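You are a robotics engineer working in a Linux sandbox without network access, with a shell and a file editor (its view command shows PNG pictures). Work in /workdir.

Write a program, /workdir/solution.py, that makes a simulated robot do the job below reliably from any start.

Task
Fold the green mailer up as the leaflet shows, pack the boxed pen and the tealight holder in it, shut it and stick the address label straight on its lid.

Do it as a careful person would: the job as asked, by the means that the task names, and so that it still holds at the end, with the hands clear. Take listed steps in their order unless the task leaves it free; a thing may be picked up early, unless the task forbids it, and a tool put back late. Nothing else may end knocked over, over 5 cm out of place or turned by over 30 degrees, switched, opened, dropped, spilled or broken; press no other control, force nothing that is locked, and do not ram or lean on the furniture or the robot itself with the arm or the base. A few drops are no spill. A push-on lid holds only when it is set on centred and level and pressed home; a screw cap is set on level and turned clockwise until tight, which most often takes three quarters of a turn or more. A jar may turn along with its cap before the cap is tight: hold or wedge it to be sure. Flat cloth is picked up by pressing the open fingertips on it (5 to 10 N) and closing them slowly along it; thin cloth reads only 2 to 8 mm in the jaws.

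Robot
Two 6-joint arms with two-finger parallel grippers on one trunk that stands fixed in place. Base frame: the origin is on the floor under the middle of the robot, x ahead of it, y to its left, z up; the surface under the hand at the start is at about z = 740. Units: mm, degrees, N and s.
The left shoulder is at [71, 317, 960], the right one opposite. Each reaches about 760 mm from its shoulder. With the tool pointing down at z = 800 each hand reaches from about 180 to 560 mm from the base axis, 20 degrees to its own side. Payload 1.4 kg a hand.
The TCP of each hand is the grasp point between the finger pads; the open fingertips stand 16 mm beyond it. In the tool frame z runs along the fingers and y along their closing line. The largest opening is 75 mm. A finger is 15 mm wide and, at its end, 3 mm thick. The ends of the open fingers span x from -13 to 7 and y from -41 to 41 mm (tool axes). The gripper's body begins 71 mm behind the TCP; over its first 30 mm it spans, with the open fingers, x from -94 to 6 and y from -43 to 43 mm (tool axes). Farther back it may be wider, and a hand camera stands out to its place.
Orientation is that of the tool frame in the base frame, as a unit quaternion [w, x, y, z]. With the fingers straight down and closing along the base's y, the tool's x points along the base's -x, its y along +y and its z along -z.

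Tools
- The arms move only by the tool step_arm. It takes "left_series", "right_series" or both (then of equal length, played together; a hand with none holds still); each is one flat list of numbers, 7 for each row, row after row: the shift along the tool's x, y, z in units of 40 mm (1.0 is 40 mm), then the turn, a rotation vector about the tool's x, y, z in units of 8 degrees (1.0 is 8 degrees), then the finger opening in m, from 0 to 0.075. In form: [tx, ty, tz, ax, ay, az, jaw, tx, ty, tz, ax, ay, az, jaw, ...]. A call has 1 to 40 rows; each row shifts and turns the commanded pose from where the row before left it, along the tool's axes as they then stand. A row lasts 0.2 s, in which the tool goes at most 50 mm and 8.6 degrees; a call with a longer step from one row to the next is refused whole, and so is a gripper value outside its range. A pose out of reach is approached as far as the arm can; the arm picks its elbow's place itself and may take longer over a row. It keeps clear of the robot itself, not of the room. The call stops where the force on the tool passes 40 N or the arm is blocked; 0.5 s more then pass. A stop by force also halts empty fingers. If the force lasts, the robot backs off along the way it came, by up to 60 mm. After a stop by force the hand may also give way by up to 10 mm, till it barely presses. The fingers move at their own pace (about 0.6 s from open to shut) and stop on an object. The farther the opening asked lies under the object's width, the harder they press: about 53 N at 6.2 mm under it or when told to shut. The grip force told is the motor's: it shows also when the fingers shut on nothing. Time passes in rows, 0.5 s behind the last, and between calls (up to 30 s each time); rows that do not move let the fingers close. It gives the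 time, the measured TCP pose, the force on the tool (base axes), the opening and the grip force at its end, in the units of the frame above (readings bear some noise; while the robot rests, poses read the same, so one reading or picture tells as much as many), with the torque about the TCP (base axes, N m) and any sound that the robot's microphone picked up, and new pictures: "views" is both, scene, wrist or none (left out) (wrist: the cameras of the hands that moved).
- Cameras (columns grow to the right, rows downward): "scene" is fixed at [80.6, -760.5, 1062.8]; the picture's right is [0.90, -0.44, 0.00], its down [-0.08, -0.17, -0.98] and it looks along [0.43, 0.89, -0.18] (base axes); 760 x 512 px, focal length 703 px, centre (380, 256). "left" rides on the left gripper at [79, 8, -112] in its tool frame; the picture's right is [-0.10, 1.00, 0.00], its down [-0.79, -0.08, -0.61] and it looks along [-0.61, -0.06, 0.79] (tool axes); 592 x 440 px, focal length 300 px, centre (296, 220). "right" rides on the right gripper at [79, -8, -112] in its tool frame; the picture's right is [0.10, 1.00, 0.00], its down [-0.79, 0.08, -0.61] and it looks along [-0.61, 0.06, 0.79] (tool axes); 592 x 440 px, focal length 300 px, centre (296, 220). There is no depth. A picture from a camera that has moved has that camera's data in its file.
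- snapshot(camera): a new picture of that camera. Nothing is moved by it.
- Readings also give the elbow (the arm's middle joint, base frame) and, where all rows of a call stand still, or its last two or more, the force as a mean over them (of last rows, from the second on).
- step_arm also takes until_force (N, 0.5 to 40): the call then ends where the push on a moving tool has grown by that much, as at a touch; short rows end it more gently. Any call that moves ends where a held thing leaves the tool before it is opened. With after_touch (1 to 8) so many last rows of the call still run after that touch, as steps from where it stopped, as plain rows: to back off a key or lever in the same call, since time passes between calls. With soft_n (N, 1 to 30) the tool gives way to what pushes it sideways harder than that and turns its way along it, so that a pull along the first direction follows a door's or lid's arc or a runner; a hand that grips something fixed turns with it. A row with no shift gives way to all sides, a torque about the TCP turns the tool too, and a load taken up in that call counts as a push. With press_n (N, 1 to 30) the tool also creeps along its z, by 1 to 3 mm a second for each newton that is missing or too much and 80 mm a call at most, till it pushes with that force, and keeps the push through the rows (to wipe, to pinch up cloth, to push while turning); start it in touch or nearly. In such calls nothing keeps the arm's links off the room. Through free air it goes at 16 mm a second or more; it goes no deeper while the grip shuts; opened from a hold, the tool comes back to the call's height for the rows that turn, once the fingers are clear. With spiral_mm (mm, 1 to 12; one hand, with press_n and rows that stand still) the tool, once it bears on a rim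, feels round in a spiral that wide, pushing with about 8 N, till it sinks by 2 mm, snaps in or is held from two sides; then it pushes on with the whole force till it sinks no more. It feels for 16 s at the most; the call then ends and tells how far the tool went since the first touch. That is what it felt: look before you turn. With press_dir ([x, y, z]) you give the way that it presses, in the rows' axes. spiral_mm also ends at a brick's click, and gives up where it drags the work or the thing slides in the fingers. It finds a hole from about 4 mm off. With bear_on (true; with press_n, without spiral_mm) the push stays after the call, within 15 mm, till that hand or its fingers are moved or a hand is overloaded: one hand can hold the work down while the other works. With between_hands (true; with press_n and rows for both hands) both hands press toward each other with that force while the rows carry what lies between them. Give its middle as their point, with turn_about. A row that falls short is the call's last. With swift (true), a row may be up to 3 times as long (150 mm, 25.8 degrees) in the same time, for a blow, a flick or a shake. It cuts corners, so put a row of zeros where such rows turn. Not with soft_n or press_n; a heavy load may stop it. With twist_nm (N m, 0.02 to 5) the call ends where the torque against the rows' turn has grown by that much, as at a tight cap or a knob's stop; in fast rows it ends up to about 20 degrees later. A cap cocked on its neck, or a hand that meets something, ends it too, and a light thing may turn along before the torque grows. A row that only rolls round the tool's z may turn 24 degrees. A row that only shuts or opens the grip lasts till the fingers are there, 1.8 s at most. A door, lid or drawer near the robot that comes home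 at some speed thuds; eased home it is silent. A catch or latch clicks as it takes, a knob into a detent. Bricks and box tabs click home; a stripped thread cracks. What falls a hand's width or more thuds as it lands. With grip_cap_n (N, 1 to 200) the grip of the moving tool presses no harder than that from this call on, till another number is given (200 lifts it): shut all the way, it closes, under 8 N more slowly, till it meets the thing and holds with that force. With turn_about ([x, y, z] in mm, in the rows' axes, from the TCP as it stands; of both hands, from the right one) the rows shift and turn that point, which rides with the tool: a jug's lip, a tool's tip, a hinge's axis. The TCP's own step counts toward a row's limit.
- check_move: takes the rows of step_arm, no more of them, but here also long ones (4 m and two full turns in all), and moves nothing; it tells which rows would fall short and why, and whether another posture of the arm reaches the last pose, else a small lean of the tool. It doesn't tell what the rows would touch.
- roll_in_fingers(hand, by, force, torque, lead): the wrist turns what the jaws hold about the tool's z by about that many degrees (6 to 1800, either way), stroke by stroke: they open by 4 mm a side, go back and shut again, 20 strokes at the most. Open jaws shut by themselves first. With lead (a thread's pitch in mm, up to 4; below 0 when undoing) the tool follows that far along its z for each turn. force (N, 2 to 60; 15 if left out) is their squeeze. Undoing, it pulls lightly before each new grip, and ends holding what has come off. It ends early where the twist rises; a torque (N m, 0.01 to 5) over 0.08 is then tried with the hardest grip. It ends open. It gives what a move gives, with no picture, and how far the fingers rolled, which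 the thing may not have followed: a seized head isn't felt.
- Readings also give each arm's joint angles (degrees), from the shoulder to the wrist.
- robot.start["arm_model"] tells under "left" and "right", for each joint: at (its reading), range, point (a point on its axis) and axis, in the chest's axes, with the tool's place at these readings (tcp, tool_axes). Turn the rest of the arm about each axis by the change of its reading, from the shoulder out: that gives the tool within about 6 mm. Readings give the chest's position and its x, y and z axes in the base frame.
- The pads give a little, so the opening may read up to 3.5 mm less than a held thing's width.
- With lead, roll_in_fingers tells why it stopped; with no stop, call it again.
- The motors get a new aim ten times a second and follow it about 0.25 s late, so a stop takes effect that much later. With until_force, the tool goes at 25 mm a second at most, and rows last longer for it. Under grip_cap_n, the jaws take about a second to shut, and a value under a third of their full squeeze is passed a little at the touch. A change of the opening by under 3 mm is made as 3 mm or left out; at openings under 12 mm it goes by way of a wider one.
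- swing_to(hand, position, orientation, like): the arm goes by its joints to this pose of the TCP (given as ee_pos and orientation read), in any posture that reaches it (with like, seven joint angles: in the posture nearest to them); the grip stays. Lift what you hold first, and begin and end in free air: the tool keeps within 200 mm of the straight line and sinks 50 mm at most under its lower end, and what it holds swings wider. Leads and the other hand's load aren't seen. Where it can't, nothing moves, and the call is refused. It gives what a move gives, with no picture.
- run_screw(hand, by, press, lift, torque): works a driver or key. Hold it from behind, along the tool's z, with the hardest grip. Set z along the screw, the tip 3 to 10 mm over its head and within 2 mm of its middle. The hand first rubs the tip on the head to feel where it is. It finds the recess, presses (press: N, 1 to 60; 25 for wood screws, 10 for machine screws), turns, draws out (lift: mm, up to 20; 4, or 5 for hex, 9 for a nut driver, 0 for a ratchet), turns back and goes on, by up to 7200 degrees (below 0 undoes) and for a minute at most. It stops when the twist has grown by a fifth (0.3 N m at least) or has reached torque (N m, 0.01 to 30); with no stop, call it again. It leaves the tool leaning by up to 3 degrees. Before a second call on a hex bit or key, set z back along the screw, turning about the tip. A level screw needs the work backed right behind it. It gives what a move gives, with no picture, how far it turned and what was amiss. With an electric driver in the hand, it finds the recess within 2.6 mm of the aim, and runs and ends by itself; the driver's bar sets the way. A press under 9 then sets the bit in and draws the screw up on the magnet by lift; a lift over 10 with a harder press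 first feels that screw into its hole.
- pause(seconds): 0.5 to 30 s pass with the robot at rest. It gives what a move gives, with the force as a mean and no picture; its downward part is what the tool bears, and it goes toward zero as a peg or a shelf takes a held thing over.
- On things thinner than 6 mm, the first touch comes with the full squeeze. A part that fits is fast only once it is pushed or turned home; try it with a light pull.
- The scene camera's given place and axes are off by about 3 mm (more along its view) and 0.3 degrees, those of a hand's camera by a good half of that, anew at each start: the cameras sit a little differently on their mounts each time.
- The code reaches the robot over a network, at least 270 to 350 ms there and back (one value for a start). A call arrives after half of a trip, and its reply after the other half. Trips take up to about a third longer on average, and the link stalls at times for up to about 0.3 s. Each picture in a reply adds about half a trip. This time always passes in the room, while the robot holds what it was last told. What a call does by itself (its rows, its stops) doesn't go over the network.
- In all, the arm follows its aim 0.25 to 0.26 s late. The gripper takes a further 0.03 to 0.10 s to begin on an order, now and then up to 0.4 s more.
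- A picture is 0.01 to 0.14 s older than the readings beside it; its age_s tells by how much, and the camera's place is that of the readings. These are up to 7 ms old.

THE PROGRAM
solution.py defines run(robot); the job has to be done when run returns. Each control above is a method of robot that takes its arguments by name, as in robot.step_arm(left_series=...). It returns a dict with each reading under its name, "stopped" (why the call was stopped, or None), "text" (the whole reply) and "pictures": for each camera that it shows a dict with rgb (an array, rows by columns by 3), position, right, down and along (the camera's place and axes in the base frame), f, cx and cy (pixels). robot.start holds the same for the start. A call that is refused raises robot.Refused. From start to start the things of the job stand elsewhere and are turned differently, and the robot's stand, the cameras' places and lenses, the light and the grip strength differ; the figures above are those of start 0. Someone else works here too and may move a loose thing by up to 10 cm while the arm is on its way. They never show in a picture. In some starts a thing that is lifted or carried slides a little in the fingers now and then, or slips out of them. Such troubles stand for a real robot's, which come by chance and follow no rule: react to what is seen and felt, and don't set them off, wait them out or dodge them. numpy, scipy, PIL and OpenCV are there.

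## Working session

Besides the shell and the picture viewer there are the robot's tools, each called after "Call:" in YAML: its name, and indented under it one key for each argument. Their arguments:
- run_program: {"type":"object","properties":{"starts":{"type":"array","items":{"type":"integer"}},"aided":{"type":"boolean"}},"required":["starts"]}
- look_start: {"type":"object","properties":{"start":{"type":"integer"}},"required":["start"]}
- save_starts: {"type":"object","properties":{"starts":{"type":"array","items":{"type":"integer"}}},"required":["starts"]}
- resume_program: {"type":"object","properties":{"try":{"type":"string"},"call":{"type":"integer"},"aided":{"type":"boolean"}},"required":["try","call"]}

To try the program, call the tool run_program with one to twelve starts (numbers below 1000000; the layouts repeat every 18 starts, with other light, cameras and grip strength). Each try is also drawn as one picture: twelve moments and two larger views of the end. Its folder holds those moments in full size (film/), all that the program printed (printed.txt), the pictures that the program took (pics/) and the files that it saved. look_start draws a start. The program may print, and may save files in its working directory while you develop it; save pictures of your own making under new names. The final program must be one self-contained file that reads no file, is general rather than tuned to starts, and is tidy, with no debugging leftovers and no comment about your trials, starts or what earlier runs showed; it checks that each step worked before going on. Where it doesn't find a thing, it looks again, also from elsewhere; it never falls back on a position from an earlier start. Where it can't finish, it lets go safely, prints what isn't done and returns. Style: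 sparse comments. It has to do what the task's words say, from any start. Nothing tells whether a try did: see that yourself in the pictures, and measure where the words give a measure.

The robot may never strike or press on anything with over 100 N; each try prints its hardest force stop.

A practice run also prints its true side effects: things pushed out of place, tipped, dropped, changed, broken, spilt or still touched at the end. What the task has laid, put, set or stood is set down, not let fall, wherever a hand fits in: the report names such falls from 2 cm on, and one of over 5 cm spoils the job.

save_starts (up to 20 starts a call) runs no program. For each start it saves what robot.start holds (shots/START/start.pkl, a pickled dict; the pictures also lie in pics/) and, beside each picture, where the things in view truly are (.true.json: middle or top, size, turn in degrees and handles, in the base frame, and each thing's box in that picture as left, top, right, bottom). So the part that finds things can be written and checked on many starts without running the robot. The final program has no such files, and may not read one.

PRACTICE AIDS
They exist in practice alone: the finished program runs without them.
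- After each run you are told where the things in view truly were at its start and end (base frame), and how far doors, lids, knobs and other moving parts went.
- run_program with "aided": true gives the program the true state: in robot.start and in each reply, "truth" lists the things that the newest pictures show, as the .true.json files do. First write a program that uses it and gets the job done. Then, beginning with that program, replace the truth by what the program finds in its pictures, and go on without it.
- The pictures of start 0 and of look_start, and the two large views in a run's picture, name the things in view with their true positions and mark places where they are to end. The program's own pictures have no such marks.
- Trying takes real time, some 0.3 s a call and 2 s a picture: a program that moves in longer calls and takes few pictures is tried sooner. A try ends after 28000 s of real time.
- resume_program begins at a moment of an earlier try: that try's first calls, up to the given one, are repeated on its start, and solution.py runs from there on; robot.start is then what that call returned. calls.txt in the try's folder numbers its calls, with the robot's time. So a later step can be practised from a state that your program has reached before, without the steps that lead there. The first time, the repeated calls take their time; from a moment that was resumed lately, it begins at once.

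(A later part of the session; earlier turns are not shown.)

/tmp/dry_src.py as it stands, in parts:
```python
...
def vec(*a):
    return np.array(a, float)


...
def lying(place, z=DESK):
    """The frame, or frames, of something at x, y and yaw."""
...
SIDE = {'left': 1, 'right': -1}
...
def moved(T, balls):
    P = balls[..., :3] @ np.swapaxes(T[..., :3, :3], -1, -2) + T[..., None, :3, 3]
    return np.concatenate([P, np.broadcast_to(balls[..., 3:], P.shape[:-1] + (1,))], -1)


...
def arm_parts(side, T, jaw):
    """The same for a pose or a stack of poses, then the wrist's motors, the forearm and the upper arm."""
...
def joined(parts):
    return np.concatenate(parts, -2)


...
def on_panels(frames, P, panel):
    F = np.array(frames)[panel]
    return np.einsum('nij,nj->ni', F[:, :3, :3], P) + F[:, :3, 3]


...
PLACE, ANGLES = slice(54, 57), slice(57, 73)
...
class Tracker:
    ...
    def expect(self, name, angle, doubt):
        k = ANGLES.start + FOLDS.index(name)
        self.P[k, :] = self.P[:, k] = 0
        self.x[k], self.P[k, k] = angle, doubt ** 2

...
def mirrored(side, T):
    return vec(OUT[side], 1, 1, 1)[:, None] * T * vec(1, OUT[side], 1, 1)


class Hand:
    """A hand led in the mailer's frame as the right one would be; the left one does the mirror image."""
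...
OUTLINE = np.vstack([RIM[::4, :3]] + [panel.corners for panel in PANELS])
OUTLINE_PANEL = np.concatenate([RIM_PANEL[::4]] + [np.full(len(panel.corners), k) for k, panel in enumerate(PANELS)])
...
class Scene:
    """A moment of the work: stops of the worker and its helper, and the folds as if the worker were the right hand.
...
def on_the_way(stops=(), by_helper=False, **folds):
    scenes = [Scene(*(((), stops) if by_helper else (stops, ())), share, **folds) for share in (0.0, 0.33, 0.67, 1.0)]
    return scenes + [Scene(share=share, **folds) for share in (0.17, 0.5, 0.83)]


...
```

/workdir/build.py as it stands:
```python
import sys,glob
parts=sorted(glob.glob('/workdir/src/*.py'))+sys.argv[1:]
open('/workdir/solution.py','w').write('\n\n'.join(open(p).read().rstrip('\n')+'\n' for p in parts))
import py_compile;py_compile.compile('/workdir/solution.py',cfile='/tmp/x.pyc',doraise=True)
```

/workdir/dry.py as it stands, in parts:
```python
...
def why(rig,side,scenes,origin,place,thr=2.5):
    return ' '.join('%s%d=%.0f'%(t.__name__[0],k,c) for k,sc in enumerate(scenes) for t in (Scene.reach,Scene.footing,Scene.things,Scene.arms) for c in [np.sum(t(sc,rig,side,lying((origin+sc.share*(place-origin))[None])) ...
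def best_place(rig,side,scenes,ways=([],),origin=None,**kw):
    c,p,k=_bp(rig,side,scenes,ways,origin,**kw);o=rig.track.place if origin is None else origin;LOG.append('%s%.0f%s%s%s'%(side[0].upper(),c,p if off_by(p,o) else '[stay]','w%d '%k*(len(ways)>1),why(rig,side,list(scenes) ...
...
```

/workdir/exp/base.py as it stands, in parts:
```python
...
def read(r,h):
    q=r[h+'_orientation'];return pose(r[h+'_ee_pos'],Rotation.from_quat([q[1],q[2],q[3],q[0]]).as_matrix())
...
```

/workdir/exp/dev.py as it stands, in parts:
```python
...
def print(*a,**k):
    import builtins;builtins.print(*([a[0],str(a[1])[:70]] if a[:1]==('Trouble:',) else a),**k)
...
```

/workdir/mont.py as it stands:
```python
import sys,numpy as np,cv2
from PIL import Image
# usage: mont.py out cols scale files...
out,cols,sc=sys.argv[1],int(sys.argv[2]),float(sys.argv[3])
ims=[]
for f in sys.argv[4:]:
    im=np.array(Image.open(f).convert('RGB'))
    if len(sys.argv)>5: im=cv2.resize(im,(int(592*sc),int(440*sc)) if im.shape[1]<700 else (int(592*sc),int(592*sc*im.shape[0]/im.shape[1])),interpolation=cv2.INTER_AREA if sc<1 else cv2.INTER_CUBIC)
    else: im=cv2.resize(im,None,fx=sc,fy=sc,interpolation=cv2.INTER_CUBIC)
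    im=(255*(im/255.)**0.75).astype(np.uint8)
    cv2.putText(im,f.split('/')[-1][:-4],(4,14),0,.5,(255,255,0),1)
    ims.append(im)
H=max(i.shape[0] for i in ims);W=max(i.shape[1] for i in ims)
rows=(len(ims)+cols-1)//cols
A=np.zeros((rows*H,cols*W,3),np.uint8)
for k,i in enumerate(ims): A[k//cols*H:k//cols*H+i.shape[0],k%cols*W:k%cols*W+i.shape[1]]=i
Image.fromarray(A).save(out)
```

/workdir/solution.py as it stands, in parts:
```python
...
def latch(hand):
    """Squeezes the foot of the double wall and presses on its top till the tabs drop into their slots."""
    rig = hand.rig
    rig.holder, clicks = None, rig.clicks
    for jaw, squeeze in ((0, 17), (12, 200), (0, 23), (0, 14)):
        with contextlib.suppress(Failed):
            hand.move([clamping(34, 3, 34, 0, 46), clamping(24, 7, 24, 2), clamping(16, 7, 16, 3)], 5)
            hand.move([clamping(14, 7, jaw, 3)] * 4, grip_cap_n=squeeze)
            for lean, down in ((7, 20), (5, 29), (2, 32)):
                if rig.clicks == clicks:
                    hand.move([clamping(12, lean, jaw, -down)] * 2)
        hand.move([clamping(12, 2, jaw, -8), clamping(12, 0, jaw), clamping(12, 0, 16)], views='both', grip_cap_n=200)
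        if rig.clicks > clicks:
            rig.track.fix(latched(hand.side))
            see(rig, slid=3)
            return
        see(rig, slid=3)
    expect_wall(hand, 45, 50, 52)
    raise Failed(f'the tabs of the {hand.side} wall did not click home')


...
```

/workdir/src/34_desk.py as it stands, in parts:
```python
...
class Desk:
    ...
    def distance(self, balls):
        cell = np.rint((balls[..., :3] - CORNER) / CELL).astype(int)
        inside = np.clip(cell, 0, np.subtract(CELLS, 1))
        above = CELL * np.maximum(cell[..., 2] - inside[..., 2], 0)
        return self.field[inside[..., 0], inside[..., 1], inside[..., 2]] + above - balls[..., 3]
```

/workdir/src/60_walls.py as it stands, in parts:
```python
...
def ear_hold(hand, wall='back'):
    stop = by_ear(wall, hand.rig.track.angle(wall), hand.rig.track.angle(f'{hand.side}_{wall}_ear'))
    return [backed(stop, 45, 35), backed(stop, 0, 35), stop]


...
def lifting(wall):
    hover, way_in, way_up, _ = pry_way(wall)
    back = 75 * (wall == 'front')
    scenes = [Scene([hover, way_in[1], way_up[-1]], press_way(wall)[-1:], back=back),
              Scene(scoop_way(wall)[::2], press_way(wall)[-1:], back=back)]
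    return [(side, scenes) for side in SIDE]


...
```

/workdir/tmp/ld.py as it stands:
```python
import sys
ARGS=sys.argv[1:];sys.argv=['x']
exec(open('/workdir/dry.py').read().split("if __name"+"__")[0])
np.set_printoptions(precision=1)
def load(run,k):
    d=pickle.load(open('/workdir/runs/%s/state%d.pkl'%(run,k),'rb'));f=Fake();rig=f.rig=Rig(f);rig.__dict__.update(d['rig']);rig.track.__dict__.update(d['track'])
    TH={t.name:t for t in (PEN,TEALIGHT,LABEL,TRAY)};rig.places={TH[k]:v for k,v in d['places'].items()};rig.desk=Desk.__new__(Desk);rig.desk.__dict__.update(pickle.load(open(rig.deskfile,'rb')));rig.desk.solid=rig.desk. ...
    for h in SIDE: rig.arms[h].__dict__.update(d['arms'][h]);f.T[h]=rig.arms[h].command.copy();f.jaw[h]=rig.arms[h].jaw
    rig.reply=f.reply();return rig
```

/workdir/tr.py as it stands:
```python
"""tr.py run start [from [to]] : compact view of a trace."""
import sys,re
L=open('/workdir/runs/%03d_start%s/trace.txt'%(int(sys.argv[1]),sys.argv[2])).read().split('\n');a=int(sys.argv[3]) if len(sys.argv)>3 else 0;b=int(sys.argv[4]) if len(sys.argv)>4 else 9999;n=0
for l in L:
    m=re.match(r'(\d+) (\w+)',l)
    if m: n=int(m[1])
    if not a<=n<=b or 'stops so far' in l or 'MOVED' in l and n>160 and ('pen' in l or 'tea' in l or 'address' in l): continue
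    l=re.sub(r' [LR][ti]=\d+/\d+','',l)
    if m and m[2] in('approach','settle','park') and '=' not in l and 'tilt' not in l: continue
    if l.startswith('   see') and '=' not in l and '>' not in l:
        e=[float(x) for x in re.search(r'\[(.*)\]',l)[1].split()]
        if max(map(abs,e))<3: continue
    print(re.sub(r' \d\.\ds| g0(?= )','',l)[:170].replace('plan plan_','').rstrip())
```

```bash
cd /workdir && cat dry.py | head -70; cat >> tmp/ld.py <<'EOF'
def at(run,k,n):
    rig=load(run,k);f=open('/workdir/runs/%s/sees.pkl'%run,'rb')
    while True:
        d=pickle.load(f)
        if d['n']>=n: break
    rig.track.__dict__.update(d['track']);rig.track.x[PLACE]=d['true']
    for name,a in d['ang'].items(): rig.track.expect(name,a,2)
    return rig
EOF
cat > tmp/t1.py <<'EOF'
exec(open('/workdir/tmp/ld.py').read())
for run,n,side in (('102_start121',61,'left'),('102_start118',53,'left')):
    rig=at(run,1,n);print(run,rig.track.place)
    for hold in (ear_hold,back_hold):
        for s in SIDE:
            hand=Hand(rig,s);out=[]
            for sd,scenes in lifting('front'):
                c,g,w=best_place(rig,sd,scenes,[on_the_way(hold(hand)[::2],hand.side!=sd,back=72)]);out+=[sd,'%.0f'%c,g]
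            print(hold.__name__,s,*out)
EOF
python3 build.py && python3 tmp/t1.py
```

```text
"""dry.py starts... : runs the stages on a perfect, blind robot with saved desk maps (reach / clearance check)."""
import sys,pickle,os,time,traceback
sys.path.insert(0,'/workdir')
src='\n\n'.join(open('/workdir/src/'+f).read() for f in sorted(os.listdir('/workdir/src')) if f.endswith('.py'));open('/tmp/dry_src.py','w').write(src)
exec(compile(src,'/tmp/dry_src.py','exec'))
np.set_printoptions(precision=0,suppress=True,linewidth=200)
NAMES=('f+','f-','body','wrist','boom','cam','motor','link','link2','fore','upper')
class Fake:
    Refused=RuntimeError
    def __init__(s):
        s.T={h:PARK[h].copy() for h in SIDE};s.jaw={h:75. for h in SIDE};s.t=0;s.start=s.reply();s.n=0;s.clear()
    def clear(s): s.low=(99,'');s.thing=(99,'');s.arms=(99,'');s.card=(99,'')
    def reply(s):
        r=dict(t=round(s.t,1),stopped=None,text='click' if any(f.name=='latch' for f in traceback.extract_stack()) else '',pictures={})
        for h in SIDE:
            q=Rotation.from_matrix(s.T[h][:3,:3]).as_quat()
            r.update({h+'_ee_pos':list(s.T[h][:3,3].round(1)),h+'_orientation':[q[3],*q[:3]],h+'_finger_gap':s.jaw[h],h+'_wrist_force':[0,0,0],h+'_grasp_force':0})
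        return r
    def step_arm(s,**k):
        st=[f for f in traceback.extract_stack() if f.filename=='/tmp/dry_src.py' and f.name not in('play','move','travel','grip','settle')];st=[f for f in st if f.name!='approach'];w='%s:%d'%(st[-1].name,st[-1].lineno)
        A={h:np.reshape(k[h+'_series'],(-1,7)) for h in SIDE if h+'_series' in k};n=len(list(A.values())[0]);s.n+=1
        for i in range(n):
            for h in A:
                r=A[h][i]
                if np.linalg.norm(r[:3])*40>50 or np.linalg.norm(r[3:6])*8>8.6: print('ROW TOO LONG',w,r*100)
                s.T[h]=s.T[h]@pose(r[:3]*40,rot(r[3:6]*8));s.jaw[h]=r[6]*1000;s.low=min(s.low,(solve_arm(h,s.T[h])[1],h[0]+w))
            if i%2==0 or i==n-1:
                P={h:arm_parts(h,true_pose(h,s.rig.arms[h].joints,np.zeros(24)) if i==n-1 else s.T[h],s.jaw[h]) for h in SIDE}
                for h in A:
                    for j in range(2,10):
                        s.thing=min(s.thing,(s.rig.desk.distance(P[h][j]).min(),h[0]+NAMES[j]+' '+w+str(P[h][j][s.rig.desk.distance(P[h][j]).argmin(),:3])+'row%d/%d'%(i,n)))
                g=between(joined(P['left'][2:]),joined(P['right'][2:]))
                if g<min(s.arms[0],30): s.arms=min((between(a,b),NAMES[i+2]+'-'+NAMES[j+2]+' '+w) for i,a in enumerate(P['left'][2:]) for j,b in enumerate(P['right'][2:]))
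        s.t+=.2*n+1;return s.reply()
    def snapshot(s,**k): return s.reply()
def see(rig,folds=None,*a,**k):
    for n,v in (folds or {}).items(): rig.track.expect(n,v,2)
spot=lambda *a:True;in_hand=lambda rig,g:g;Hand.check_hold=lambda *a:None;Rig.views=lambda s:[];Rig.snap=lambda s,*a:[];Rig.settle=lambda *a:None
_gap=Rig.gap
def gap(s,h):
    f=sys._getframe(1);return f.f_locals['width'] if f.f_code.co_name=='take' else 7 if f.f_code.co_name=='hem' else _gap(s,h)
Rig.gap=gap
LABEL.locate=lambda v,w,p,near,r:(np.zeros(3),True);on_feeder=lambda rig,reach:reach>50
_bp=best_place;LOG=[]
def why(rig,side,scenes,origin,place,thr=2.5):
    return ' '.join('%s%d=%.0f'%(t.__name__[0],k,c) for k,sc in enumerate(scenes) for t in (Scene.reach,Scene.footing,Scene.things,Scene.arms) for c in [np.sum(t(sc,rig,side,lying((origin+sc.share*(place-origin))[None])))] if c>thr)
def best_place(rig,side,scenes,ways=([],),origin=None,**kw):
    c,p,k=_bp(rig,side,scenes,ways,origin,**kw);o=rig.track.place if origin is None else origin;LOG.append('%s%.0f%s%s%s'%(side[0].upper(),c,p if off_by(p,o) else '[stay]','w%d '%k*(len(ways)>1),why(rig,side,list(scenes)+ways[k]*bool(off_by(p,o)),o,p)));return c,p,k
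def world(s):
    d,t,th,pl=pickle.load(open('/workdir/tmp/desk%d.pkl'%s,'rb'));f=Fake();rig=f.rig=Rig(f);rig.track.x[PLACE]=t['x'][PLACE];rig.desk=Desk.__new__(Desk);rig.desk.__dict__.update(d)
    rig.places={k:pl[k.name] for k in (PEN,TEALIGHT,LABEL,TRAY)};return f,rig
if __name__=='__main__':
  V='-v' in sys.argv
  for s in [int(a) for a in sys.argv[1:] if a[0]!='-']:
    f,rig=world(s);print('start',s,rig.track.place,'edge',rig.desk.edge);t0=time.time()
    FROM=[a[2:] for a in sys.argv if a[:2]=='--']
    if FROM:
        rig.track.x[PLACE]=max(400,rig.desk.edge+90),40,-85
        for n,v in SHUT_BOX.items(): rig.track.expect(n,v,2)
    for name,fn in STEPS[1:] if not FROM else STEPS[int(FROM[0]):]:
        f.clear();err=''
        try: fn(rig)
        except Failed as e: err='FAILED %s '%e+' '.join('%s:%d'%(x.name,x.lineno) for x in traceback.extract_tb(sys.exc_info()[2])[1:4])
        o=['%s %.0f %s'%(k,*v) for k,v,lim in (('ik',f.low,9),('thing',f.thing,6),('arms',f.arms,24)) if v[0]<lim]
        if o or err or V: print('  ',name.split(' the ')[-1],rig.track.place,*o,err,*(['\n        ',*LOG] if V else []))
        LOG.clear()
        if err: break
    print('   calls',f.n,'t %.0f'%f.t,'cpu %.0f'%(time.time()-t0))
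102_start121 [ 436.4 -220.   -50. ]
ear_hold left left 336 [ 500. -146.  -70.] right 56 [413.  13. -35.]
ear_hold right left 15958 [ 436.4 -220.   -50. ] right 3293 [ 436.4 -220.   -50. ]
back_hold left left 15958 [ 436.4 -220.   -50. ] right 3293 [ 436.4 -220.   -50. ]
back_hold right left 15958 [ 436.4 -220.   -50. ] right 3293 [ 436.4 -220.   -50. ]
102_start118 [405.  -63.9 -49. ]
ear_hold left left 256 [ 446. -154.  -75.] right 26 [427.   73.  -47.5]
ear_hold right left 16873 [405.  -63.9 -49. ] right 559 [405.  -63.9 -49. ]
back_hold left left 16873 [405.  -63.9 -49. ] right 559 [405.  -63.9 -49. ]
back_hold right left 16873 [405.  -63.9 -49. ] right 559 [405.  -63.9 -49. ]
```

```bash
cd /workdir && cat > tmp/t1.py <<'EOF'
exec(open('/workdir/tmp/ld.py').read())
rig=at('102_start121',1,61);print(rig.track.place,rig.places)
hand=Hand(rig,'left');sc=lifting('front')[1][1]+on_the_way(ear_hold(hand)[::2],True,back=72)
for g in (vec(413,13,-35),vec(433,-40,-42),vec(433,-30,-42),vec(413,-20,-42)):
    print(g,why(rig,'right',sc,rig.track.place,g,1))
    S=Scene(back=72);rim=on_panels(S.frames,OUTLINE,OUTLINE_PANEL)
    print([int(rig.desk.distance(moved(lying(p),np.c_[rim,np.zeros(len(rim))])).min()) for p in np.linspace(rig.track.place,g,9)])
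EOF
python3 tmp/t1.py; sed -n 1,85p src/34_desk.py
```

```text
[ 436.4 -220.   -50. ] {<__main__.Thing object at 0x7fb896aa4590>: array([ 488.5,  199.8, -113. ]), <__main__.Thing object at 0x7fb896aa1310>: array([399., 219.,   0.]), <__main__.Thing object at 0x7fb896f0a780>: array([ 443.8,  220.3, -115. ]), <__main__.Thing object at 0x7fb896aa1450>: array([ 259.3, -522.2,  -70. ])}
[413.  13. -35.] r0=3 t0=3 r1=2 t1=3 t3=37 t4=1
[36, 36, 36, 42, 42, 36, 47, 44, 28]
[433. -40. -42.] t3=37 t4=221 t5=8
[36, 34, 36, 36, 36, 36, 36, 30, 37]
[433. -30. -42.] t3=37 t4=221 t5=5
[36, 34, 36, 36, 36, 36, 36, 31, 28]
[413. -20. -42.] t0=16 t1=16 t3=37 t4=221
[36, 39, 42, 42, 48, 48, 48, 45, 33]
# ---------------------------------------------------------------- the room on the desk

CELL = 6.0
CORNER, CELLS = vec(120, -750, DESK), (130, 250, 50)
PLINTH = pose((41, 0, 826)), vec(131, 520, 46)


def tint(rgb):
    r, g, b = np.moveaxis(np.log(rgb + 6), -1, 0)
    return np.stack([r - g, g - b, g], -1)


def wood_tints(views, M):
    """For each camera, the colour of the desk round the flat blank."""
    ring = RIM[:, :3] + 12 * RIM[:, 3:6]
    ring = apply(M, ring[card_distance(shaped(), np.c_[ring, np.zeros(len(ring))]) > 8])
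    found = {}
    for view in views:
        px = view.pixel(ring)
        found.setdefault(view.name, []).append(tint(sample(view.rgb, px))[sample(view.clear, px) > 0.99])
    return {name: np.median(np.vstack(rows), 0) for name, rows in found.items()}


def block_distance(block, P):
    T, half = block
    return np.linalg.norm(np.maximum(np.abs(apply(inv(T), P)) - half, 0), axis=-1)


class Desk:
    """Whatever is not seen as bare wood stands in the way, as high as no picture sees wood past it."""

    def __init__(self, views, M):
        self.wood = wood_tints(views, M)
        floor = self.cells()[..., 0, :].reshape(-1, 3)
        masks = [self.bare(view, M) for view in views]
        wood = sum(sample(mask[0], view.pixel(floor)) > 90 for view, mask in zip(views, masks)).reshape(CELLS[:2]) > 0
        along = wood[:, 40:-40].mean(1)
        self.edge = CORNER[0] + CELL * np.argmax(along > 0.4 * along[:50].max())
        taken, self.solid = floor[:, 0] > max(self.edge + 15, 190), np.zeros(CELLS, bool)
        for level in range(CELLS[2]):
            for view, mask in zip(views, masks):
                P = floor[taken] + UP * CELL * level
                ray = view.T[:3, 3] - P
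                flat = ray[:, 2] < (0.2 if level else 0.45) * np.linalg.norm(ray, axis=1)
                taken[taken] = flat | (sample(mask[1], view.pixel(P)) < 90)
            if not level:
                taken = ndimage.binary_opening(taken.reshape(CELLS[:2]), np.ones((3, 3))).ravel()
            self.solid[..., level] = taken.reshape(CELLS[:2])
        self.tall = self.solid[..., -1].copy()
        # What is tall in the middle is the leaflet, which leans back.
        for level in range(CELLS[2]):
            behind = np.pad(self.tall, ((int(0.45 * level), 0), (0, 0)))[:CELLS[0]]
            self.solid[:, 50:-50, level] &= (behind | ~self.tall)[:, 50:-50]
        self.furnish([])

    @staticmethod
    def cells():
        return (CORNER + CELL * grid(*[np.arange(count) for count in CELLS])).reshape(CELLS + (3,))

    def bare(self, view, M):
        tints = tint(view.rgb)
        off = tints - self.wood[view.name]
        wood = (np.abs(off[..., 0]) < 0.09) & (np.abs(off[..., 1]) < 0.16) & (np.abs(off[..., 2] + 0.1) < 0.7)
        card = np.zeros(wood.shape, np.uint8)
        for panel in PANELS:
            px = view.pixel(apply(M, panel.corners))
            if px.min() > -1e4:
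                cv2.fillConvexPoly(card, np.int32(px), 1)
        card = cv2.dilate(card, np.ones((9, 9))) & (tints[..., 0] < 0.065)
        return [cv2.morphologyEx(np.uint8(100 * mask * view.clear), cv2.MORPH_OPEN, np.ones((5, 5))) for mask in (wood, wood | (card > 0))]

    def furnish(self, blocks):
        """Puts blocks of known size in the place of the low heaps that stand there."""
        cells = self.cells()
        for block in blocks:
            near = block_distance(block, cells[..., 0, :] + UP * (block[0][2, 3] - DESK)) < 60
            self.solid[near & ~self.tall] = False
        gaps = [block_distance(block, cells) for block in blocks + [PLINTH]]
        self.field = np.float32(np.min(gaps + [ndimage.distance_transform_edt(~self.solid, CELL) - CELL], 0))

    def distance(self, balls):
        cell = np.rint((balls[..., :3] - CORNER) / CELL).astype(int)
        inside = np.clip(cell, 0, np.subtract(CELLS, 1))
        above = CELL * np.maximum(cell[..., 2] - inside[..., 2], 0)
        return self.field[inside[..., 0], inside[..., 1], inside[..., 2]] + above - balls[..., 3]
```

```bash
cd /workdir && rm -f /tmp/m.png; ls runs/102_start121/pics | grep scene.png | head -24 | tr '\n' ' '; python3 mont.py /tmp/m.png 3 0.7 $(ls runs/102_start121/pics/*scene.png | sed -n '10,15p')
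```

```text
000_scene.png 039_scene.png 040_scene.png 041_scene.png 044_scene.png 045_scene.png 047_scene.png 051_scene.png 052_scene.png 055_scene.png 056_scene.png 059_scene.png 060_scene.png 063_scene.png 064_scene.png 077_scene.png 078_scene.png 079_scene.png 080_scene.png 081_scene.png 083_scene.png 084_scene.png 086_scene.png 087_scene.png 
```

```bash
cd /workdir && rm -f /tmp/m.png; P=runs/102_start121/pics; python3 mont.py /tmp/m.png 2 0.8 $P/077_scene.png $P/078_scene.png $P/079_scene.png $P/080_scene.png
```

```text
(no output)
```

View /tmp/m.png

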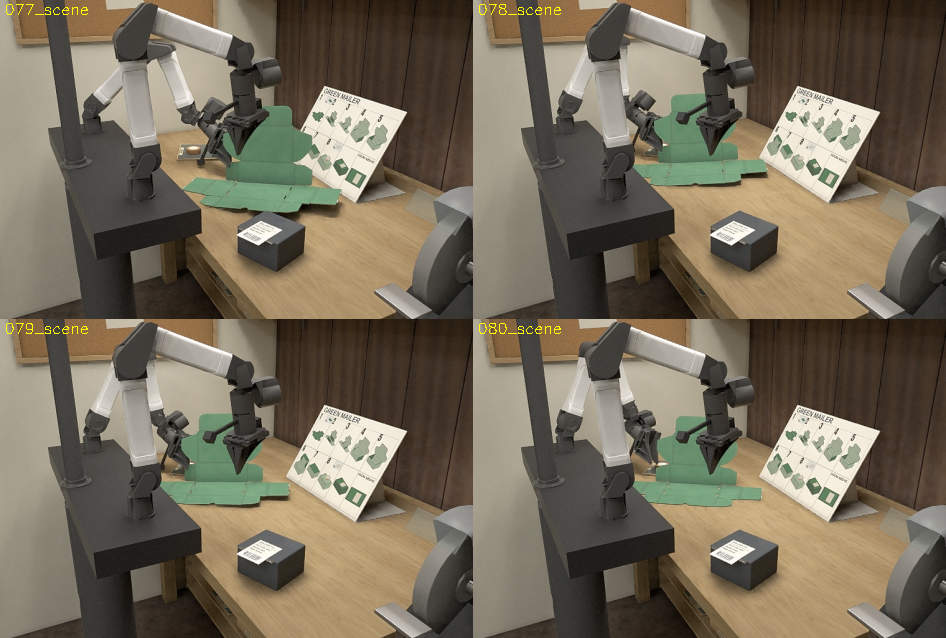

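```bash
cd /workdir && cat > tmp/t1.py <<'EOF'
exec(open('/workdir/tmp/ld.py').read())
import glob
def fine(stops=(), by_helper=False, **folds):
    return [Scene(*(((), stops) if by_helper else (stops, ())), share, **folds) for share in np.linspace(0,1,9)]
for run in sorted(glob.glob('runs/102_start*')):
    run=run.split('/')[1]
    L=[l for l in open('runs/%s/trace.txt'%run) if 'raise_back:1651' in l];n=int(L[0].split()[0]);side={'L':'left','R':'right'}[L[0].split()[2]]
    rig=at(run,1,n);hand=Hand(rig,side);print(run,side,rig.track.place)
    for name,w in (('coarse',on_the_way),('fine',fine)):
        opts=[]
        for sd,scenes in lifting('front'):
            way=w(ear_hold(hand)[::2],hand.side!=sd,back=72)
            c,g,_=best_place(rig,sd,scenes,[way]);opts.append((c,sd,g,way,scenes))
        c,sd,g,way,scenes=min(opts,key=lambda o:o[0])
        T=lying(np.linspace(rig.track.place,g,30))@mirrored(side,ear_hold(hand)[2][0])
        print('  ',name,sd,'%.0f'%c,g,'min room %.0f'%rig.desk.distance(joined(arm_parts(side,T,0)[:-1])).min(),why(rig,sd,scenes+way,rig.track.place,g,5))
EOF
python3 tmp/t1.py
```

```text
102_start109 left [405.6 -97.4 -69. ]
   coarse right 6 [453.  -7. -75.] min room 52 
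   fine right 7 [453.  -7. -75.] min room 52 
102_start110 left [470.5  94.8 -50. ]
   coarse right 6 [447.  106.  -62.5] min room 28 
   fine right 7 [447.  106.  -62.5] min room 28 
102_start111 left [451.8 -96.6 -68. ]
   coarse right 4 [466.  -47.  -77.5] min room 49 
   fine right 4 [494.  -54.  -72.5] min room 52 
102_start112 left [455.3 -28.3 -63. ]
   coarse right 4 [466.  40. -65.] min room 50 
   fine right 5 [466.  40. -65.] min room 50 
102_start113 left [445.1 -26.8 -65. ]
   coarse left 17 [507.  -26.  -72.5] min room 45 
   fine left 18 [507.  -26.  -72.5] min room 45 
102_start114 left [ 446.3 -105.3  -44. ]
   coarse right 6 [433.  -33.  -42.5] min room 21 
   fine right 7 [433.  -33.  -42.5] min room 21 
102_start115 left [ 427.3 -104.6  -51. ]
   coarse right 5 [440. -27. -45.] min room 34 
   fine right 6 [440. -34. -45.] min room 38 
102_start116 left [391.9 -71.1 -73. ]
   coarse right 4 [446.  14. -75.] min room 89 
   fine right 5 [446.  14. -75.] min room 89 
102_start117 right [ 423.1  100.8 -133. ]
   coarse left 4 [ 447.    67.  -132.5] min room 44 
   fine left 5 [ 440.    67.  -132.5] min room 46 
102_start118 left [405.  -63.9 -49. ]
   coarse right 26 [427.   73.  -47.5] min room 7 t0=6 t1=7
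   fine right 33 [427.   80.  -47.5] min room 7 t0=6 t1=7
102_start121 left [ 436.4 -220.   -50. ]
   coarse right 56 [413.  13. -35.] min room -17 t3=37
   fine right 104 [407.   -7.  -32.5] min room -9 r1=11 t4=14 t5=35 t6=18
102_start125 right [ 495.    26.2 -145. ]
   coarse left 5 [ 453.    47.  -132.5] min room 44 
   fine left 5 [ 453.    47.  -132.5] min room 44 
```

```bash
cd /workdir && cat tmp/sub.py && cat src/75_shut.py src/80_label.py
```

```text
import glob as _g
def _f(f): return f if '/' in f else _g.glob('/workdir/src/'+f+'*')[0]
def sub(f,a,b,n=1):
    f=_f(f);s=open(f).read();assert s.count(a)>=1,(f,a);open(f,'w').write(s.replace(a,b) if n==0 else s.replace(a,b,n))
def redo(f,start,end,new):
    f=_f(f);s=open(f).read();i=s.index(start);j=s.index(end,i+1) if end else len(s);open(f,'w').write(s[:i]+new+s[j:])
# ---------------------------------------------------------------- shutting the lid
# One hand, the keeper, folds its wing and then holds the lid by it; the other does its wing and the tuck flap.

AJAR, TUCKED = 48, 62
SPRUNG = {'lid': 55, 'tuck': 49}
SHUT_BOX = {**OPEN_BOX, 'lid': 91.5, 'tuck': 88, 'left_wing': 95, 'right_wing': 95}
# Distance from the lid's middle, depth before it, jaw opening, push inward and forward.
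HEM = [[(131, 0, 0, 0, 1), (125, 24, 26, .7, 2.2), (110, 41, 47, 1.5, 1.8)],
       [(88, 45, 53, 2.5, .5), (65, 40, 48, 3, 0), (50, 32, 40, 2.5, -1)], [(48, 22, 28), (48, 8, 9), (48, 7, 0), (48, 7, 0)]]
BENDS = [[(15, 75, 1), (30, 75, 1), (45, 75, 1)], [(60, 75, 1), (75, 75, 1), (90, 75, 1)], [(105, 66, 1), (118, 52, .9)],
         [(120, 44, .5), (120, 42, 0), (120, 42, 0)]]
EASING = [[(71, 30, 43, 4), (72, 20, 48, 4), (73, 10, 58, 4), (75, 2, 70, 5)],
          [(80, 0, 75, 8), (86, 0, 75, 12), (91, 0, 75, 15), (91, 0, 75, 15)]]


def at_wing(keeper, u, depth, jaw, inward=0.0, forward=0.0, down=0.0, lid=0.0):
    F = folded('lid', back=OPEN_BOX['back'], lid=lid)
    R = F[:3, :3] @ rx(-90) @ ry(58) @ rz(180 * keeper) @ rx(180)
    return touch(apply(F, (u, 201, depth - 1)), R, 0, (0.5 - keeper) * jaw), jaw, (-inward, -forward, -down)


def behind_wing(keeper, angle=0.0, lid=0.0):
    """The way to the back of a wing."""
    stop = at_wing(keeper, 132 + min(angle, 0) / 3, 50 * sind(min(angle, 0)) - 18, 0, lid=lid)
    return [(shifted(stop[0], vec(40, 4, 25)), 0, FREE), stop]


def round_wing(u, angle=0.0, lid=0.0):
    """The fingers are wide enough apart to pass a wing that is bent."""
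    edge = 60 * sind(np.clip(angle, -45, 45))
    return at_wing(False, u, max(edge, 0) + 15, abs(edge) + 30, lid=lid)


def off_wing(keeper, to, lid=0.0):
    return [at_wing(keeper, *row, lid=lid) for row in ((48, 16, 22), (48, 16, 22), (80, 20, 28), (to, 20, 28))]


def at_tuck(tuck, jaw, share=0.0, gap=1.0):
    """One finger is on the tuck flap, the other comes down on the lid."""
    F = folded('tuck', back=OPEN_BOX['back'], lid=AJAR, tuck=tuck)
    T = touch(apply(F, (25, 284.5, -gap)), stance(0, 22, 30 - AJAR), 0, jaw / 2)
    return T, jaw, F[:3, 2] * min(10 * tuck, 4 * tuck + 230) / 42 * share


def from_ajar(lid):
    return turn_about(vec(0, HALF_V, HEIGHT), (lid - AJAR, 0, 0))


def lowered(lid):
    return from_ajar(lid) @ at_tuck(120, 42)[0], 39, -4 * UP


def easing(lid, lean, jaw, down):
    """The finger on the lid stays there and presses it shut, while the other one swings off the tuck flap."""
    T = lowered(lid)[0]
    return touch(apply(T, TIP - vec(0, 21, 0)), rx(lean + 30 - lid) @ T[:3, :3], 0, -jaw / 2), jaw, -down * UP


def on_lid(lid, over=0.0, down=0.0):
    return touch(apply(folded('lid', back=OPEN_BOX['back'], lid=lid), (0, 220, -over)), stance(0, 25, -10)), 0, -down * UP


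def shut_scenes():
    def hemming(keeper):
        return behind_wing(keeper) + [at_wing(keeper, *rows[-1]) for rows in HEM]

    return [Scene(hemming(True), [round_wing(170), at_wing(False, 50, 2, 3)], **OPEN_BOX),
            Scene([at_wing(True, 48, 7, 8)], hemming(False), **OPEN_BOX),
            Scene(off_wing(True, 150, TUCKED)[::3], [at_tuck(0, 75, 0, 25), at_tuck(90, 75), at_tuck(120, 42)], lid=AJAR, **OPEN_BOX),
            Scene((), [lowered(70), easing(91, 0, 75, 15), on_lid(90, 60), on_lid(90, 0, 20)], lid=70, **OPEN_BOX)]


def lid_angle(rig):
    return rig.track.angle('back') + rig.track.angle('lid') - OPEN_BOX['back']


def hem(hand, keeper, lid=0.0):
    """Folds a wing flat on the lid, so that it stays square to it afterwards."""
    rig, wing = hand.rig, hand.side + '_wing'
    for _ in range(3):
        hand.travel(behind_wing(keeper, rig.track.angle(wing), lid)[0], views='both')
        see(rig, {wing: rig.track.angle(wing) - 10}, span=35)
        hand.move(behind_wing(keeper, rig.track.angle(wing), lid), 8)
        for rows in HEM:
            hand.move([at_wing(keeper, *row, lid=lid) for row in rows], 8)
        if rig.gap(hand.side) > 4.5:
            return rig.track.expect(wing, 172, 2)
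        hand.move(off_wing(keeper, 175, lid), views='both')
        see(rig, {wing: 30}, 8, span=60)
    raise Failed(f'the {hand.side} wing could not be folded')


def fold_wings(keeper, tucker):
    """Ends with the keeper holding the lid by its wing; gives the lid's angle."""
    rig, wing = keeper.rig, tucker.side + '_wing'
    if rig.track.angle(wing) > 70:
        rig.park(tucker.side)
        lid = lid_angle(rig)
        hem(keeper, True, lid)
        return lid
    rig.park(keeper.side)
    approach(tucker, round_wing(170))
    see(rig, {wing: rig.track.angle(wing)}, span=35)
    lid = lid_angle(rig)
    tucker.move([round_wing(u, rig.track.angle(wing), lid) for u in (170, 50)])
    tucker.move([at_wing(False, 50, 2, 0, lid=lid)] * 3 + [at_wing(False, 50, 2, 0)])
    tucker.check_hold('lid')
    rig.holder = tucker.side
    hem(keeper, True)
    rig.holder = None
    tucker.move(off_wing(False, 175), views='both')
    rig.holder = keeper.side
    see(rig, {'lid': 0}, 4)
    hem(tucker, False)
    rig.holder = None
    tucker.move(off_wing(False, 150), views='both')
    see(rig, {wing: 92}, 4)
    return 0.0


def tuck_in(keeper, tucker):
    """The keeper lets go only when the tuck flap is behind the front wall."""
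    def together(way, lids):
        M = rig.track.M
        backing = [(M @ from_ajar(lid) @ inv(M) @ held, 0, M[:3, :3] @ vec(0, -push[1], -9)) for lid, (_, _, push) in zip(lids, way)]
        rig.play({tucker.side: tucker.steps(way, 8), keeper.side: rig.line(keeper.side, backing)})

    rig, start = keeper.rig, fold_wings(keeper, tucker)
    keeper.move([at_wing(True, 48, 7, 0, down=9, lid=lid) for lid in np.linspace(start, AJAR, 4)], 8, views='both')
    see(rig, {'lid': AJAR}, 5)
    held = rig.aim(keeper.side)
    approach(tucker, at_tuck(0, 75, 0, 25))
    tucker.move([at_tuck(0, 75, 0, 4)])
    for rows in BENDS:
        together([at_tuck(*row) for row in rows], [AJAR] * 3)
    lids = np.linspace(AJAR, TUCKED, 6)
    together([lowered(lid) for lid in lids], lids)
    keeper.move(off_wing(True, 150, TUCKED))
    rig.track.expect(keeper.side + '_wing', 103, 3)
    rig.track.expect('tuck', 88, 2)
    tucker.move([lowered(66), lowered(70)], 6)
    for rows in EASING:
        tucker.move([easing(*row) for row in rows], 6)
    tucker.move([easing(90, 0, 75, 0), raised(easing(90, 0, 75, 0), 60, 75)], views='both')
    see(rig, {'lid': 89}, 8, (keeper.side,), 50, or_else=SPRUNG)


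def close_lid(rig):
    if rig.track.angle('lid') < 68:
        keeper = Hand(rig, arrange(rig, [(side, shut_scenes()) for side in SIDE], OPEN_BOX, [side_hold]))
        tuck_in(keeper, keeper.other)
        rig.park(keeper.side)
        if rig.track.angle('lid') < 68:
            raise Failed('the tuck flap did not go in')
    hand = Hand(rig, max(SIDE, key=lambda side: apart(rig.aim(side), PARK[side])[0]))
    approach(hand, on_lid(rig.track.angle('lid'), 25))
    hand.press([on_lid(rig.track.angle('lid'), 3), on_lid(90, 0, 12), on_lid(92, 0, 20)], 30)
    hand.move([on_lid(90), on_lid(90, 60)], views='both')
    see(rig, {'lid': 91}, 6, (hand.other.side,), 50, or_else=SPRUNG)
    if rig.track.angle('lid') < 84:
        raise Failed('the lid did not stay shut')
    rig.track.fix(SHUT_BOX)
# ---------------------------------------------------------------- the label
# Label frame: u to the right of its text, v to the top. A grasp is (u, v) of the fingertips and their heading, left of v.

LABEL_SPOT = pose((19, 0, 69.5))
LOOKOUT = touch((24, 20, 190), stance(-55, 16, -4)), 0, FREE
LAYING, DROOP = 32, 8


def heading(angle):
    return vec(-sind(angle), cosd(angle), 0)


def slanting(angle, slope):
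    z, x = heading(angle) * cosd(slope) - UP * sind(slope), heading(angle + 90)
    return np.c_[x, np.cross(z, x), z]


def laying(grasp, z, ahead=0.5, jaw=0.0):
    """The label's far corner touches first and stays, while the hand sinks."""
    tips, way = vec(*grasp[:2], 0), heading(grasp[2])
    length = vec(32, 43, 0) @ np.abs(way) - tips @ way
    ahead += length - np.sqrt(length ** 2 - min(z, length * sind(LAYING + DROOP)) ** 2)
    return LABEL_SPOT @ touch(tips + z * UP + ahead * way, slanting(grasp[2], LAYING)), jaw, FREE


def pinning(grasp):
    """Two stops at which the left hand holds the label down."""
    points = ramp(grasp[2], [(15, -5, 32, 0, 14), (70, -17, 28, -13, 8), (115, -23, -28, -21, -8)])
    return [(touch(apply(LABEL_SPOT, (u, v, 0)) * vec(-1, 1, 1), stance(-55, 14, -6)), 0, FREE) for u, v in (points[:2], points[2:])]


def dab(T):
    return [(shifted(T, UP * z), 0, -down * UP) for z, down in ((12, 0), (6, 0), (3, 0), (1, 3), (1, 6), (3, 1), (12, 0))]


def corner_grasp(angle, slope, depth):
    """The deeper the lower finger dips beside the feeder, the farther from it it has to stay."""
    return vec(31, -29.5 - 0.82 * depth, angle) + depth * heading(angle)


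def feeder_way(rig, slant):
    """The lower finger goes under the label's free corner and lifts it: hover, way in, pinch, way up."""
    (angle, slope, depth), R = slant, slanting(*slant[:2])
    F, pinched = lying(rig.places[LABEL], DESK + FEEDER_TOP), corner_grasp(*slant) * vec(1, 1, 0)
    under = pinched + depth * (R[:, 2] - heading(angle))
    wide, before = (depth * sind(slope) + 9) / cosd(slope), under - 22 * heading(min(angle, 90))
    points = [before + UP * 45, before, under] + [pinched + ahead * heading(angle) + z * UP for ahead, z in ((0, 3), (3, 15), (8, 38), (10, 93))]
    return [(F @ touch(point, R, 0, -jaw / 2), jaw, FREE) for point, jaw in zip(points, [wide] * 3 + [0] * 4)]


def plan_label(rig, berth=0.0):
    """The heading, slope and depth at which the right hand best takes the label and lays it on the lid."""
    def cost(slant):
        T, grasp = np.array([stop[0] for stop in feeder_way(rig, slant)])[[0, 1, 2, 6]], corner_grasp(*slant)
        joints, margins = zip(*(joints_for('right', P, rig.track.error('right')) for P in T))
        read = arm_parts('right', np.array([chain('right', q)[0] for q in joints]), 35)
        balls = joined(read[:-1])
        body = min((block_distance(PLINTH, balls[..., :3]) - balls[..., 3]).min(), own_gap(read).min())
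        room = rig.desk.distance(joined(arm_parts('right', T, 35)[2:-1])).min()
        at_box = Scene([laying(grasp + (0, 0, off), *at) for off in (-9, 9) for at in ((75,), (7, -40))], [LOOKOUT], **SHUT_BOX)
        return (want(12, 5, min(margins)) + want(12 + berth, 5, body) + want(5, 5, room) + at_box.cramped(rig, 'right')
                + want(100, 7, 185 - slant[0]) / 4 + np.abs(slant - (55, 45, 15)) @ (1 / 50, 1 / 10, 1 / 3))

    return min(grid(np.arange(22.5, 106, 7.5), [45, 50, 56, 62], [15, 9]), key=cost)


def on_feeder(rig, reach):
    before = rig.places[LABEL]
    place, found = LABEL.locate(rig.views(), rig.desk.wood, level(FEEDER_TOP), before, reach)
    if found:
        rig.places[LABEL] = vec(*place[:2], before[2] + (place[2] - before[2] + 90) % 180 - 90)
        enter(rig.desk, rig.places)
    return found


def find_label(rig):
    rig.travel('right', natural('right', vec(*np.maximum(rig.places[LABEL][:2], (330, -500)), 980), 5), 75, views='both')
    return on_feeder(rig, 200)


def take_label(rig):
    """Pinches the label's free corner and peels it off the feeder."""
    berth = 0
    for _ in range(7):
        before, slant = rig.places[LABEL], plan_label(rig, berth)
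        rig.travel('right', *feeder_way(rig, slant)[0][:2], views='both')
        if not on_feeder(rig, 130):
            find_label(rig)
        elif np.linalg.norm(rig.places[LABEL] - before) < 12:
            way = feeder_way(rig, slant)
            try:
                rig.move('right', way[1:2])
                rig.settle('right')
                rig.move('right', way[2:3], 5)
            except FellShort:
                berth += 6
                rig.move('right', way[1::-1])
                continue
            rig.slant = slant
            rig.move('right', way[3:4] * 3 + way[4:], 4, views='wrist')
            if not on_feeder(rig, 30):
                rig.arms['right'].load = [grid([-50, 0], [0], [30, 60], [22])]
                return
            rig.slant = None
    raise Failed('the label could not be taken from its feeder')


def return_label(rig):
    """Lays a label that is still in the hand back on its feeder."""
    way = feeder_way(rig, rig.slant)
    rig.travel('right', way[-1][0], 0, pace=0.6)
    rig.slant, rig.arms['right'].load = None, []
    rig.move('right', way[::-1], 5)


def in_hand(rig, grasp):
    """Measures how the label lies between the fingers."""
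    T = rig.tool('right') @ pose(TIP)
    across, ahead = -T[:3, 0], cosd(DROOP) * T[:3, 2] - sind(DROOP) * T[:3, 1] * np.sign(T[2, 1])
    plane = pose(T[:3, 3], np.c_[across, ahead, np.cross(across, ahead)])
    place, found = LABEL.locate([view for view in rig.snap('left') if view.name == 'left'], rig.desk.wood, plane,
                                rz(-grasp[2]) @ -vec(*grasp[:2], 0), 30, 0.6)
    if not found:
        raise Failed('the label is not seen in the hand')
    angle = grasp[2] + (90 - place[2] - grasp[2]) % 180 - 90
    return vec(*(rz(angle) @ -vec(*place[:2], 0))[:2], angle)


def stick_label(rig):
    right, left = Hand(rig, 'right'), Hand(rig, 'left')
    if rig.slant is None:
        rig.park('left')
        take_label(rig)
    grasp = corner_grasp(*rig.slant)
    right.travel(laying(grasp, 75), pace=0.6)
    approach(left, LOOKOUT)
    for _ in range(2):
        right.move([laying(grasp, 65)])
        rig.settle('right')
        grasp = in_hand(rig, grasp)
    right.move([laying(grasp, 60)])
    rig.settle('right')
    rig.slant, rig.arms['right'].load = None, []
    right.move([laying(grasp, z) for z in (50, 45, 38, 32, 26, 20, 14, 8)], 5)
    first, second = pinning(grasp)
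    left.travel(raised(first, 35, 0))
    left.move(dab(first[0]) + dab(second[0])[:-2], 8)
    right.move([raised(laying(grasp, 7, ahead), 5, 14) for ahead in (0.5, 0.5, 0.5, -8, -16, -28, -40)], 4)
    left.move([second, raised(second, 35, 0)])
    rig.park('right')


def on_the_lid(rig):
    """The label's place on the lid, if it is there."""
    approach(Hand(rig, 'left'), raised(LOOKOUT, -20, 60))
    return LABEL.locate([view for view in rig.views() if view.name == 'left'], rig.desk.wood,
                        rig.track.M @ LABEL_SPOT, (0, 0), 50)


def label(rig):
    place, found = on_the_lid(rig) if rig.slant is None and rig.labelling else (None, False)
    if not found:
        rig.labelling = True
        stick_label(rig)
        place, found = on_the_lid(rig)
    if not found:
        raise Failed('the label is not on the lid')
    askew = (place[2] + 90) % 180 - 90
    points = apply(rig.track.M @ LABEL_SPOT @ lying((*place[:2], askew), 0), grid([-23, 0, 23], [35, 12, -12, -35], [0]))
    rig.travel('left', natural('left', points[0] + UP * 30, 16, 70), 0)
    for row in points.reshape(3, 4, 3):
        rig.move('left', [stop for point in row for stop in dab(natural('left', point, 16, 70))], 10)
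    rig.move('left', [(natural('left', points[5] + UP * 120, 16, 70), 0, FREE)], 25)
    if abs(askew) > 6:
        print(f'Not done well: the label is {abs(askew):.0f} degrees askew')
```

```bash
cd /workdir && for s in 116 118; do echo "== $s"; grep -n "label\|grasp\|feeder" runs/102_start$s/trace.txt | cut -c1-150 | head -30; done
```

```text
== 116
297:232 take_label:2277 R e -1,2,0 F 1,1,0 g36 dM -3,3,0  lab(375,-257,75 y-15 t0)
298:233 take_label:2283 R e 0,0,0 F -1,0,2 g36 dM -3,3,0  lab(375,-257,75 y-15 t0)
299:234 take_label:2285 R e 1,0,0 F 3,0,0 g36 dM -3,3,0  lab(375,-257,75 y-15 t0)
300:235 take_label:2291 R e 0,2,-1 F 0,-1,-1 g0 dM -3,3,0  lab(380,-254,155 y-35 t64)
301:236 stick_label:2326 R e 1,1,0 F 0,-2,-1 g0 dM -3,3,0  lab(14,1,131 y-8 t37)
304:238 stick_label:2329 R e 2,1,-1 F 0,-6,1 g0 dM -2,4,0  lab(15,1,121 y-8 t37)
308:   grasp [ 22.1 -38.1  97.5] [ 25.6 -34.9 104. ] [97.5 62.   9. ]
309:243 stick_label:2329 R e 0,0,1 F 0,-8,-1 g0 dM -2,4,0  lab(13,-1,123 y-1 t37)
311:   grasp [ 25.6 -34.9 104. ] [ 25.9 -35.1 104. ] [97.5 62.   9. ]
312:246 stick_label:2332 R e 1,1,0 F -1,-6,0 g0 dM -2,4,0  lab(13,-1,116 y-1 t37)
316:250 stick_label:2335 R e 0,2,2 F -1,3,1 g0 dM -2,4,0  lab(19,2,77 y3 t8)
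317:251 stick_label:2337 L e -1,1,0 F 2,2,0 g0 dM -2,4,0  lab(19,2,77 y3 t6)
318:252 stick_label:2338 L e -2,-1,0 F 0,1,7 g0 dM -2,3,0  lab(18,2,77 y3 t7)
319:253 stick_label:2339 R e 0,1,1 F -1,-4,1 g14 dM -2,3,0  lab(21,2,70 y4 t2)
320:254 stick_label:2340 L e -1,1,1 F 0,1,-4 g0 dM -2,3,0  lab(21,2,70 y4 t2)
324:257 label:2361 L e -2,0,0 F 1,1,0 g0 dM -4,2,0  lab(21,2,70 y3 t2)
325:258 label:2363 L e -1,-1,-1 F -1,0,-4 g0 dM -4,2,0  lab(21,2,70 y3 t2)
326:260 label:2363 L e -1,-1,-1 F 1,1,-1 g0 dM -4,2,-1  lab(21,2,70 y4 t2)
327:262 label:2363 L e 0,0,-1 F -5,-4,-1 g0 dM -4,2,-1  lab(21,2,70 y4 t2)
328:263 label:2364 L e -1,0,-1 F -3,-3,-2 g0 dM -4,2,-1  lab(21,2,70 y4 t2)
329:== stick on the label done: call 263 t 812
== 118
322:252 take_label:2277 R e -2,-1,-1 F -3,-1,0 g36 dM 0,-1,1  lab(368,-213,75 y-22 t0)
323:253 take_label:2283 R e 0,0,-1 F -3,0,2 g36 dM 0,-1,1  lab(368,-213,75 y-22 t0)
327:257 take_label:2285 R e 5,0,1 F 4,-1,0 g36 dM 0,-1,1  lab(368,-213,75 y-22 t0)
328:258 take_label:2291 R e 1,1,1 F 2,-1,-2 g0 dM 0,-1,1  lab(374,-205,165 y-65 t63)
329:259 stick_label:2326 R e 0,-1,0 F 0,-3,1 g0 dM 0,-1,1  lab(20,6,141 y-25 t34)
332:261 stick_label:2329 R e -1,-1,0 F 0,-8,1 g0 dM 1,-2,0  lab(19,6,129 y-25 t34)
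336:   grasp [ 22.3 -39.2 105. ] [ 28.6 -39.1 124. ] [105.  62.   9.]
337:266 stick_label:2329 R e -4,20,-16 F -1,-14,-1 g0 dM 1,-2,0  lab(10,13,114 y-10 t35)
341:   grasp [ 28.6 -39.1 124. ] [ 28.9 -38.3 123.5] [105.  62.   9.]
342:271 stick_label:2332 R e -3,11,-7 F -2,-8,-2 g0 dM 1,-2,0  lab(9,7,121 y-8 t34)
346:275 stick_label:2335 R e -3,4,2 F -1,-1,0 g0 dM 1,-2,0  lab(14,3,79 y3 t12)
347:276 stick_label:2337 L e 5,0,2 F 2,3,-1 g0 dM 1,-2,0  lab(14,3,79 y3 t12)
348:277 stick_label:2338 L e -3,2,2 F -2,-3,8 g0 dM 1,-2,0  lab(14,3,78 y3 t5)
349:278 stick_label:2339 R e -18,28,-4 F -6,-13,1 g14 dM 6,-1,2  lab(19,3,71 y3 t2)
350:279 stick_label:2340 L e -3,2,-3 F 5,6,-2 g0 dM 6,-1,2  lab(19,3,71 y3 t2)
354:282 label:2361 L e 2,4,1 F 0,0,0 g0 dM 2,-2,0  lab(19,3,71 y3 t2)
355:283 label:2363 L e 1,0,-1 F 1,0,-2 g0 dM 1,-1,0  lab(20,3,70 y3 t2)
356:285 label:2363 L e 1,-1,1 F -2,0,-2 g0 dM 1,-1,0  lab(20,3,70 y3 t2)
357:287 label:2363 L e 3,0,0 F 0,0,-2 g0 dM 1,-1,0  lab(19,3,70 y3 t2)
358:288 label:2364 L e 1,-1,-1 F -2,-4,-3 g0 dM 1,-1,0  lab(19,3,70 y3 t2)
359:== stick on the label done: call 288 t 880
```

```bash
cd /workdir && cat > tmp/big.py <<'EOF'
import glob,re,sys,collections
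for f in sorted(glob.glob('/workdir/runs/1[0-9][0-9]_*/trace.txt')):
    L=open(f).read().split('\n')
    sol=open(f.replace('trace.txt','solution.py')).read().split('\n')
    for i,l in enumerate(L):
        m=re.match(r'(\d+) (\w+):(\d+) ([LR]) e (-?\d+),(-?\d+),(-?\d+) F (-?\d+),(-?\d+),(-?\d+)',l)
        if m and (m[2]=='press' or '-down)] * 2' in sol[int(m[3])-1]) and abs(int(m[10]))<12: print(f.split('/')[-2],l[:100],'STOP' if L[i-1].startswith('  !') and 'stopped' in L[i-1] else '')
EOF
python3 tmp/big.py | grep -v STOP | grep -v "F -\?[0-9],-\?[0-9],-\?[0-4] g0" | head -30; python3 tr.py 102 118 259 280 | grep '!'
```

```text
102_start113 235 latch:1823 R e -7,-1,-2 F -1,0,8 g9 dM -4,3,3 tilt 1 Rt=92 Ri=87 
102_start113 241 latch:1823 R e -7,-2,-11 F -4,5,5 g0 dM 4,-21,2  
102_start113 334 latch:1823 R e -4,4,0 F -2,1,6 g12 dM -2,-1,3  
102_start113 346 latch:1823 R e -5,-11,-12 F -2,0,6 g0 dM 2,-24,2  
```

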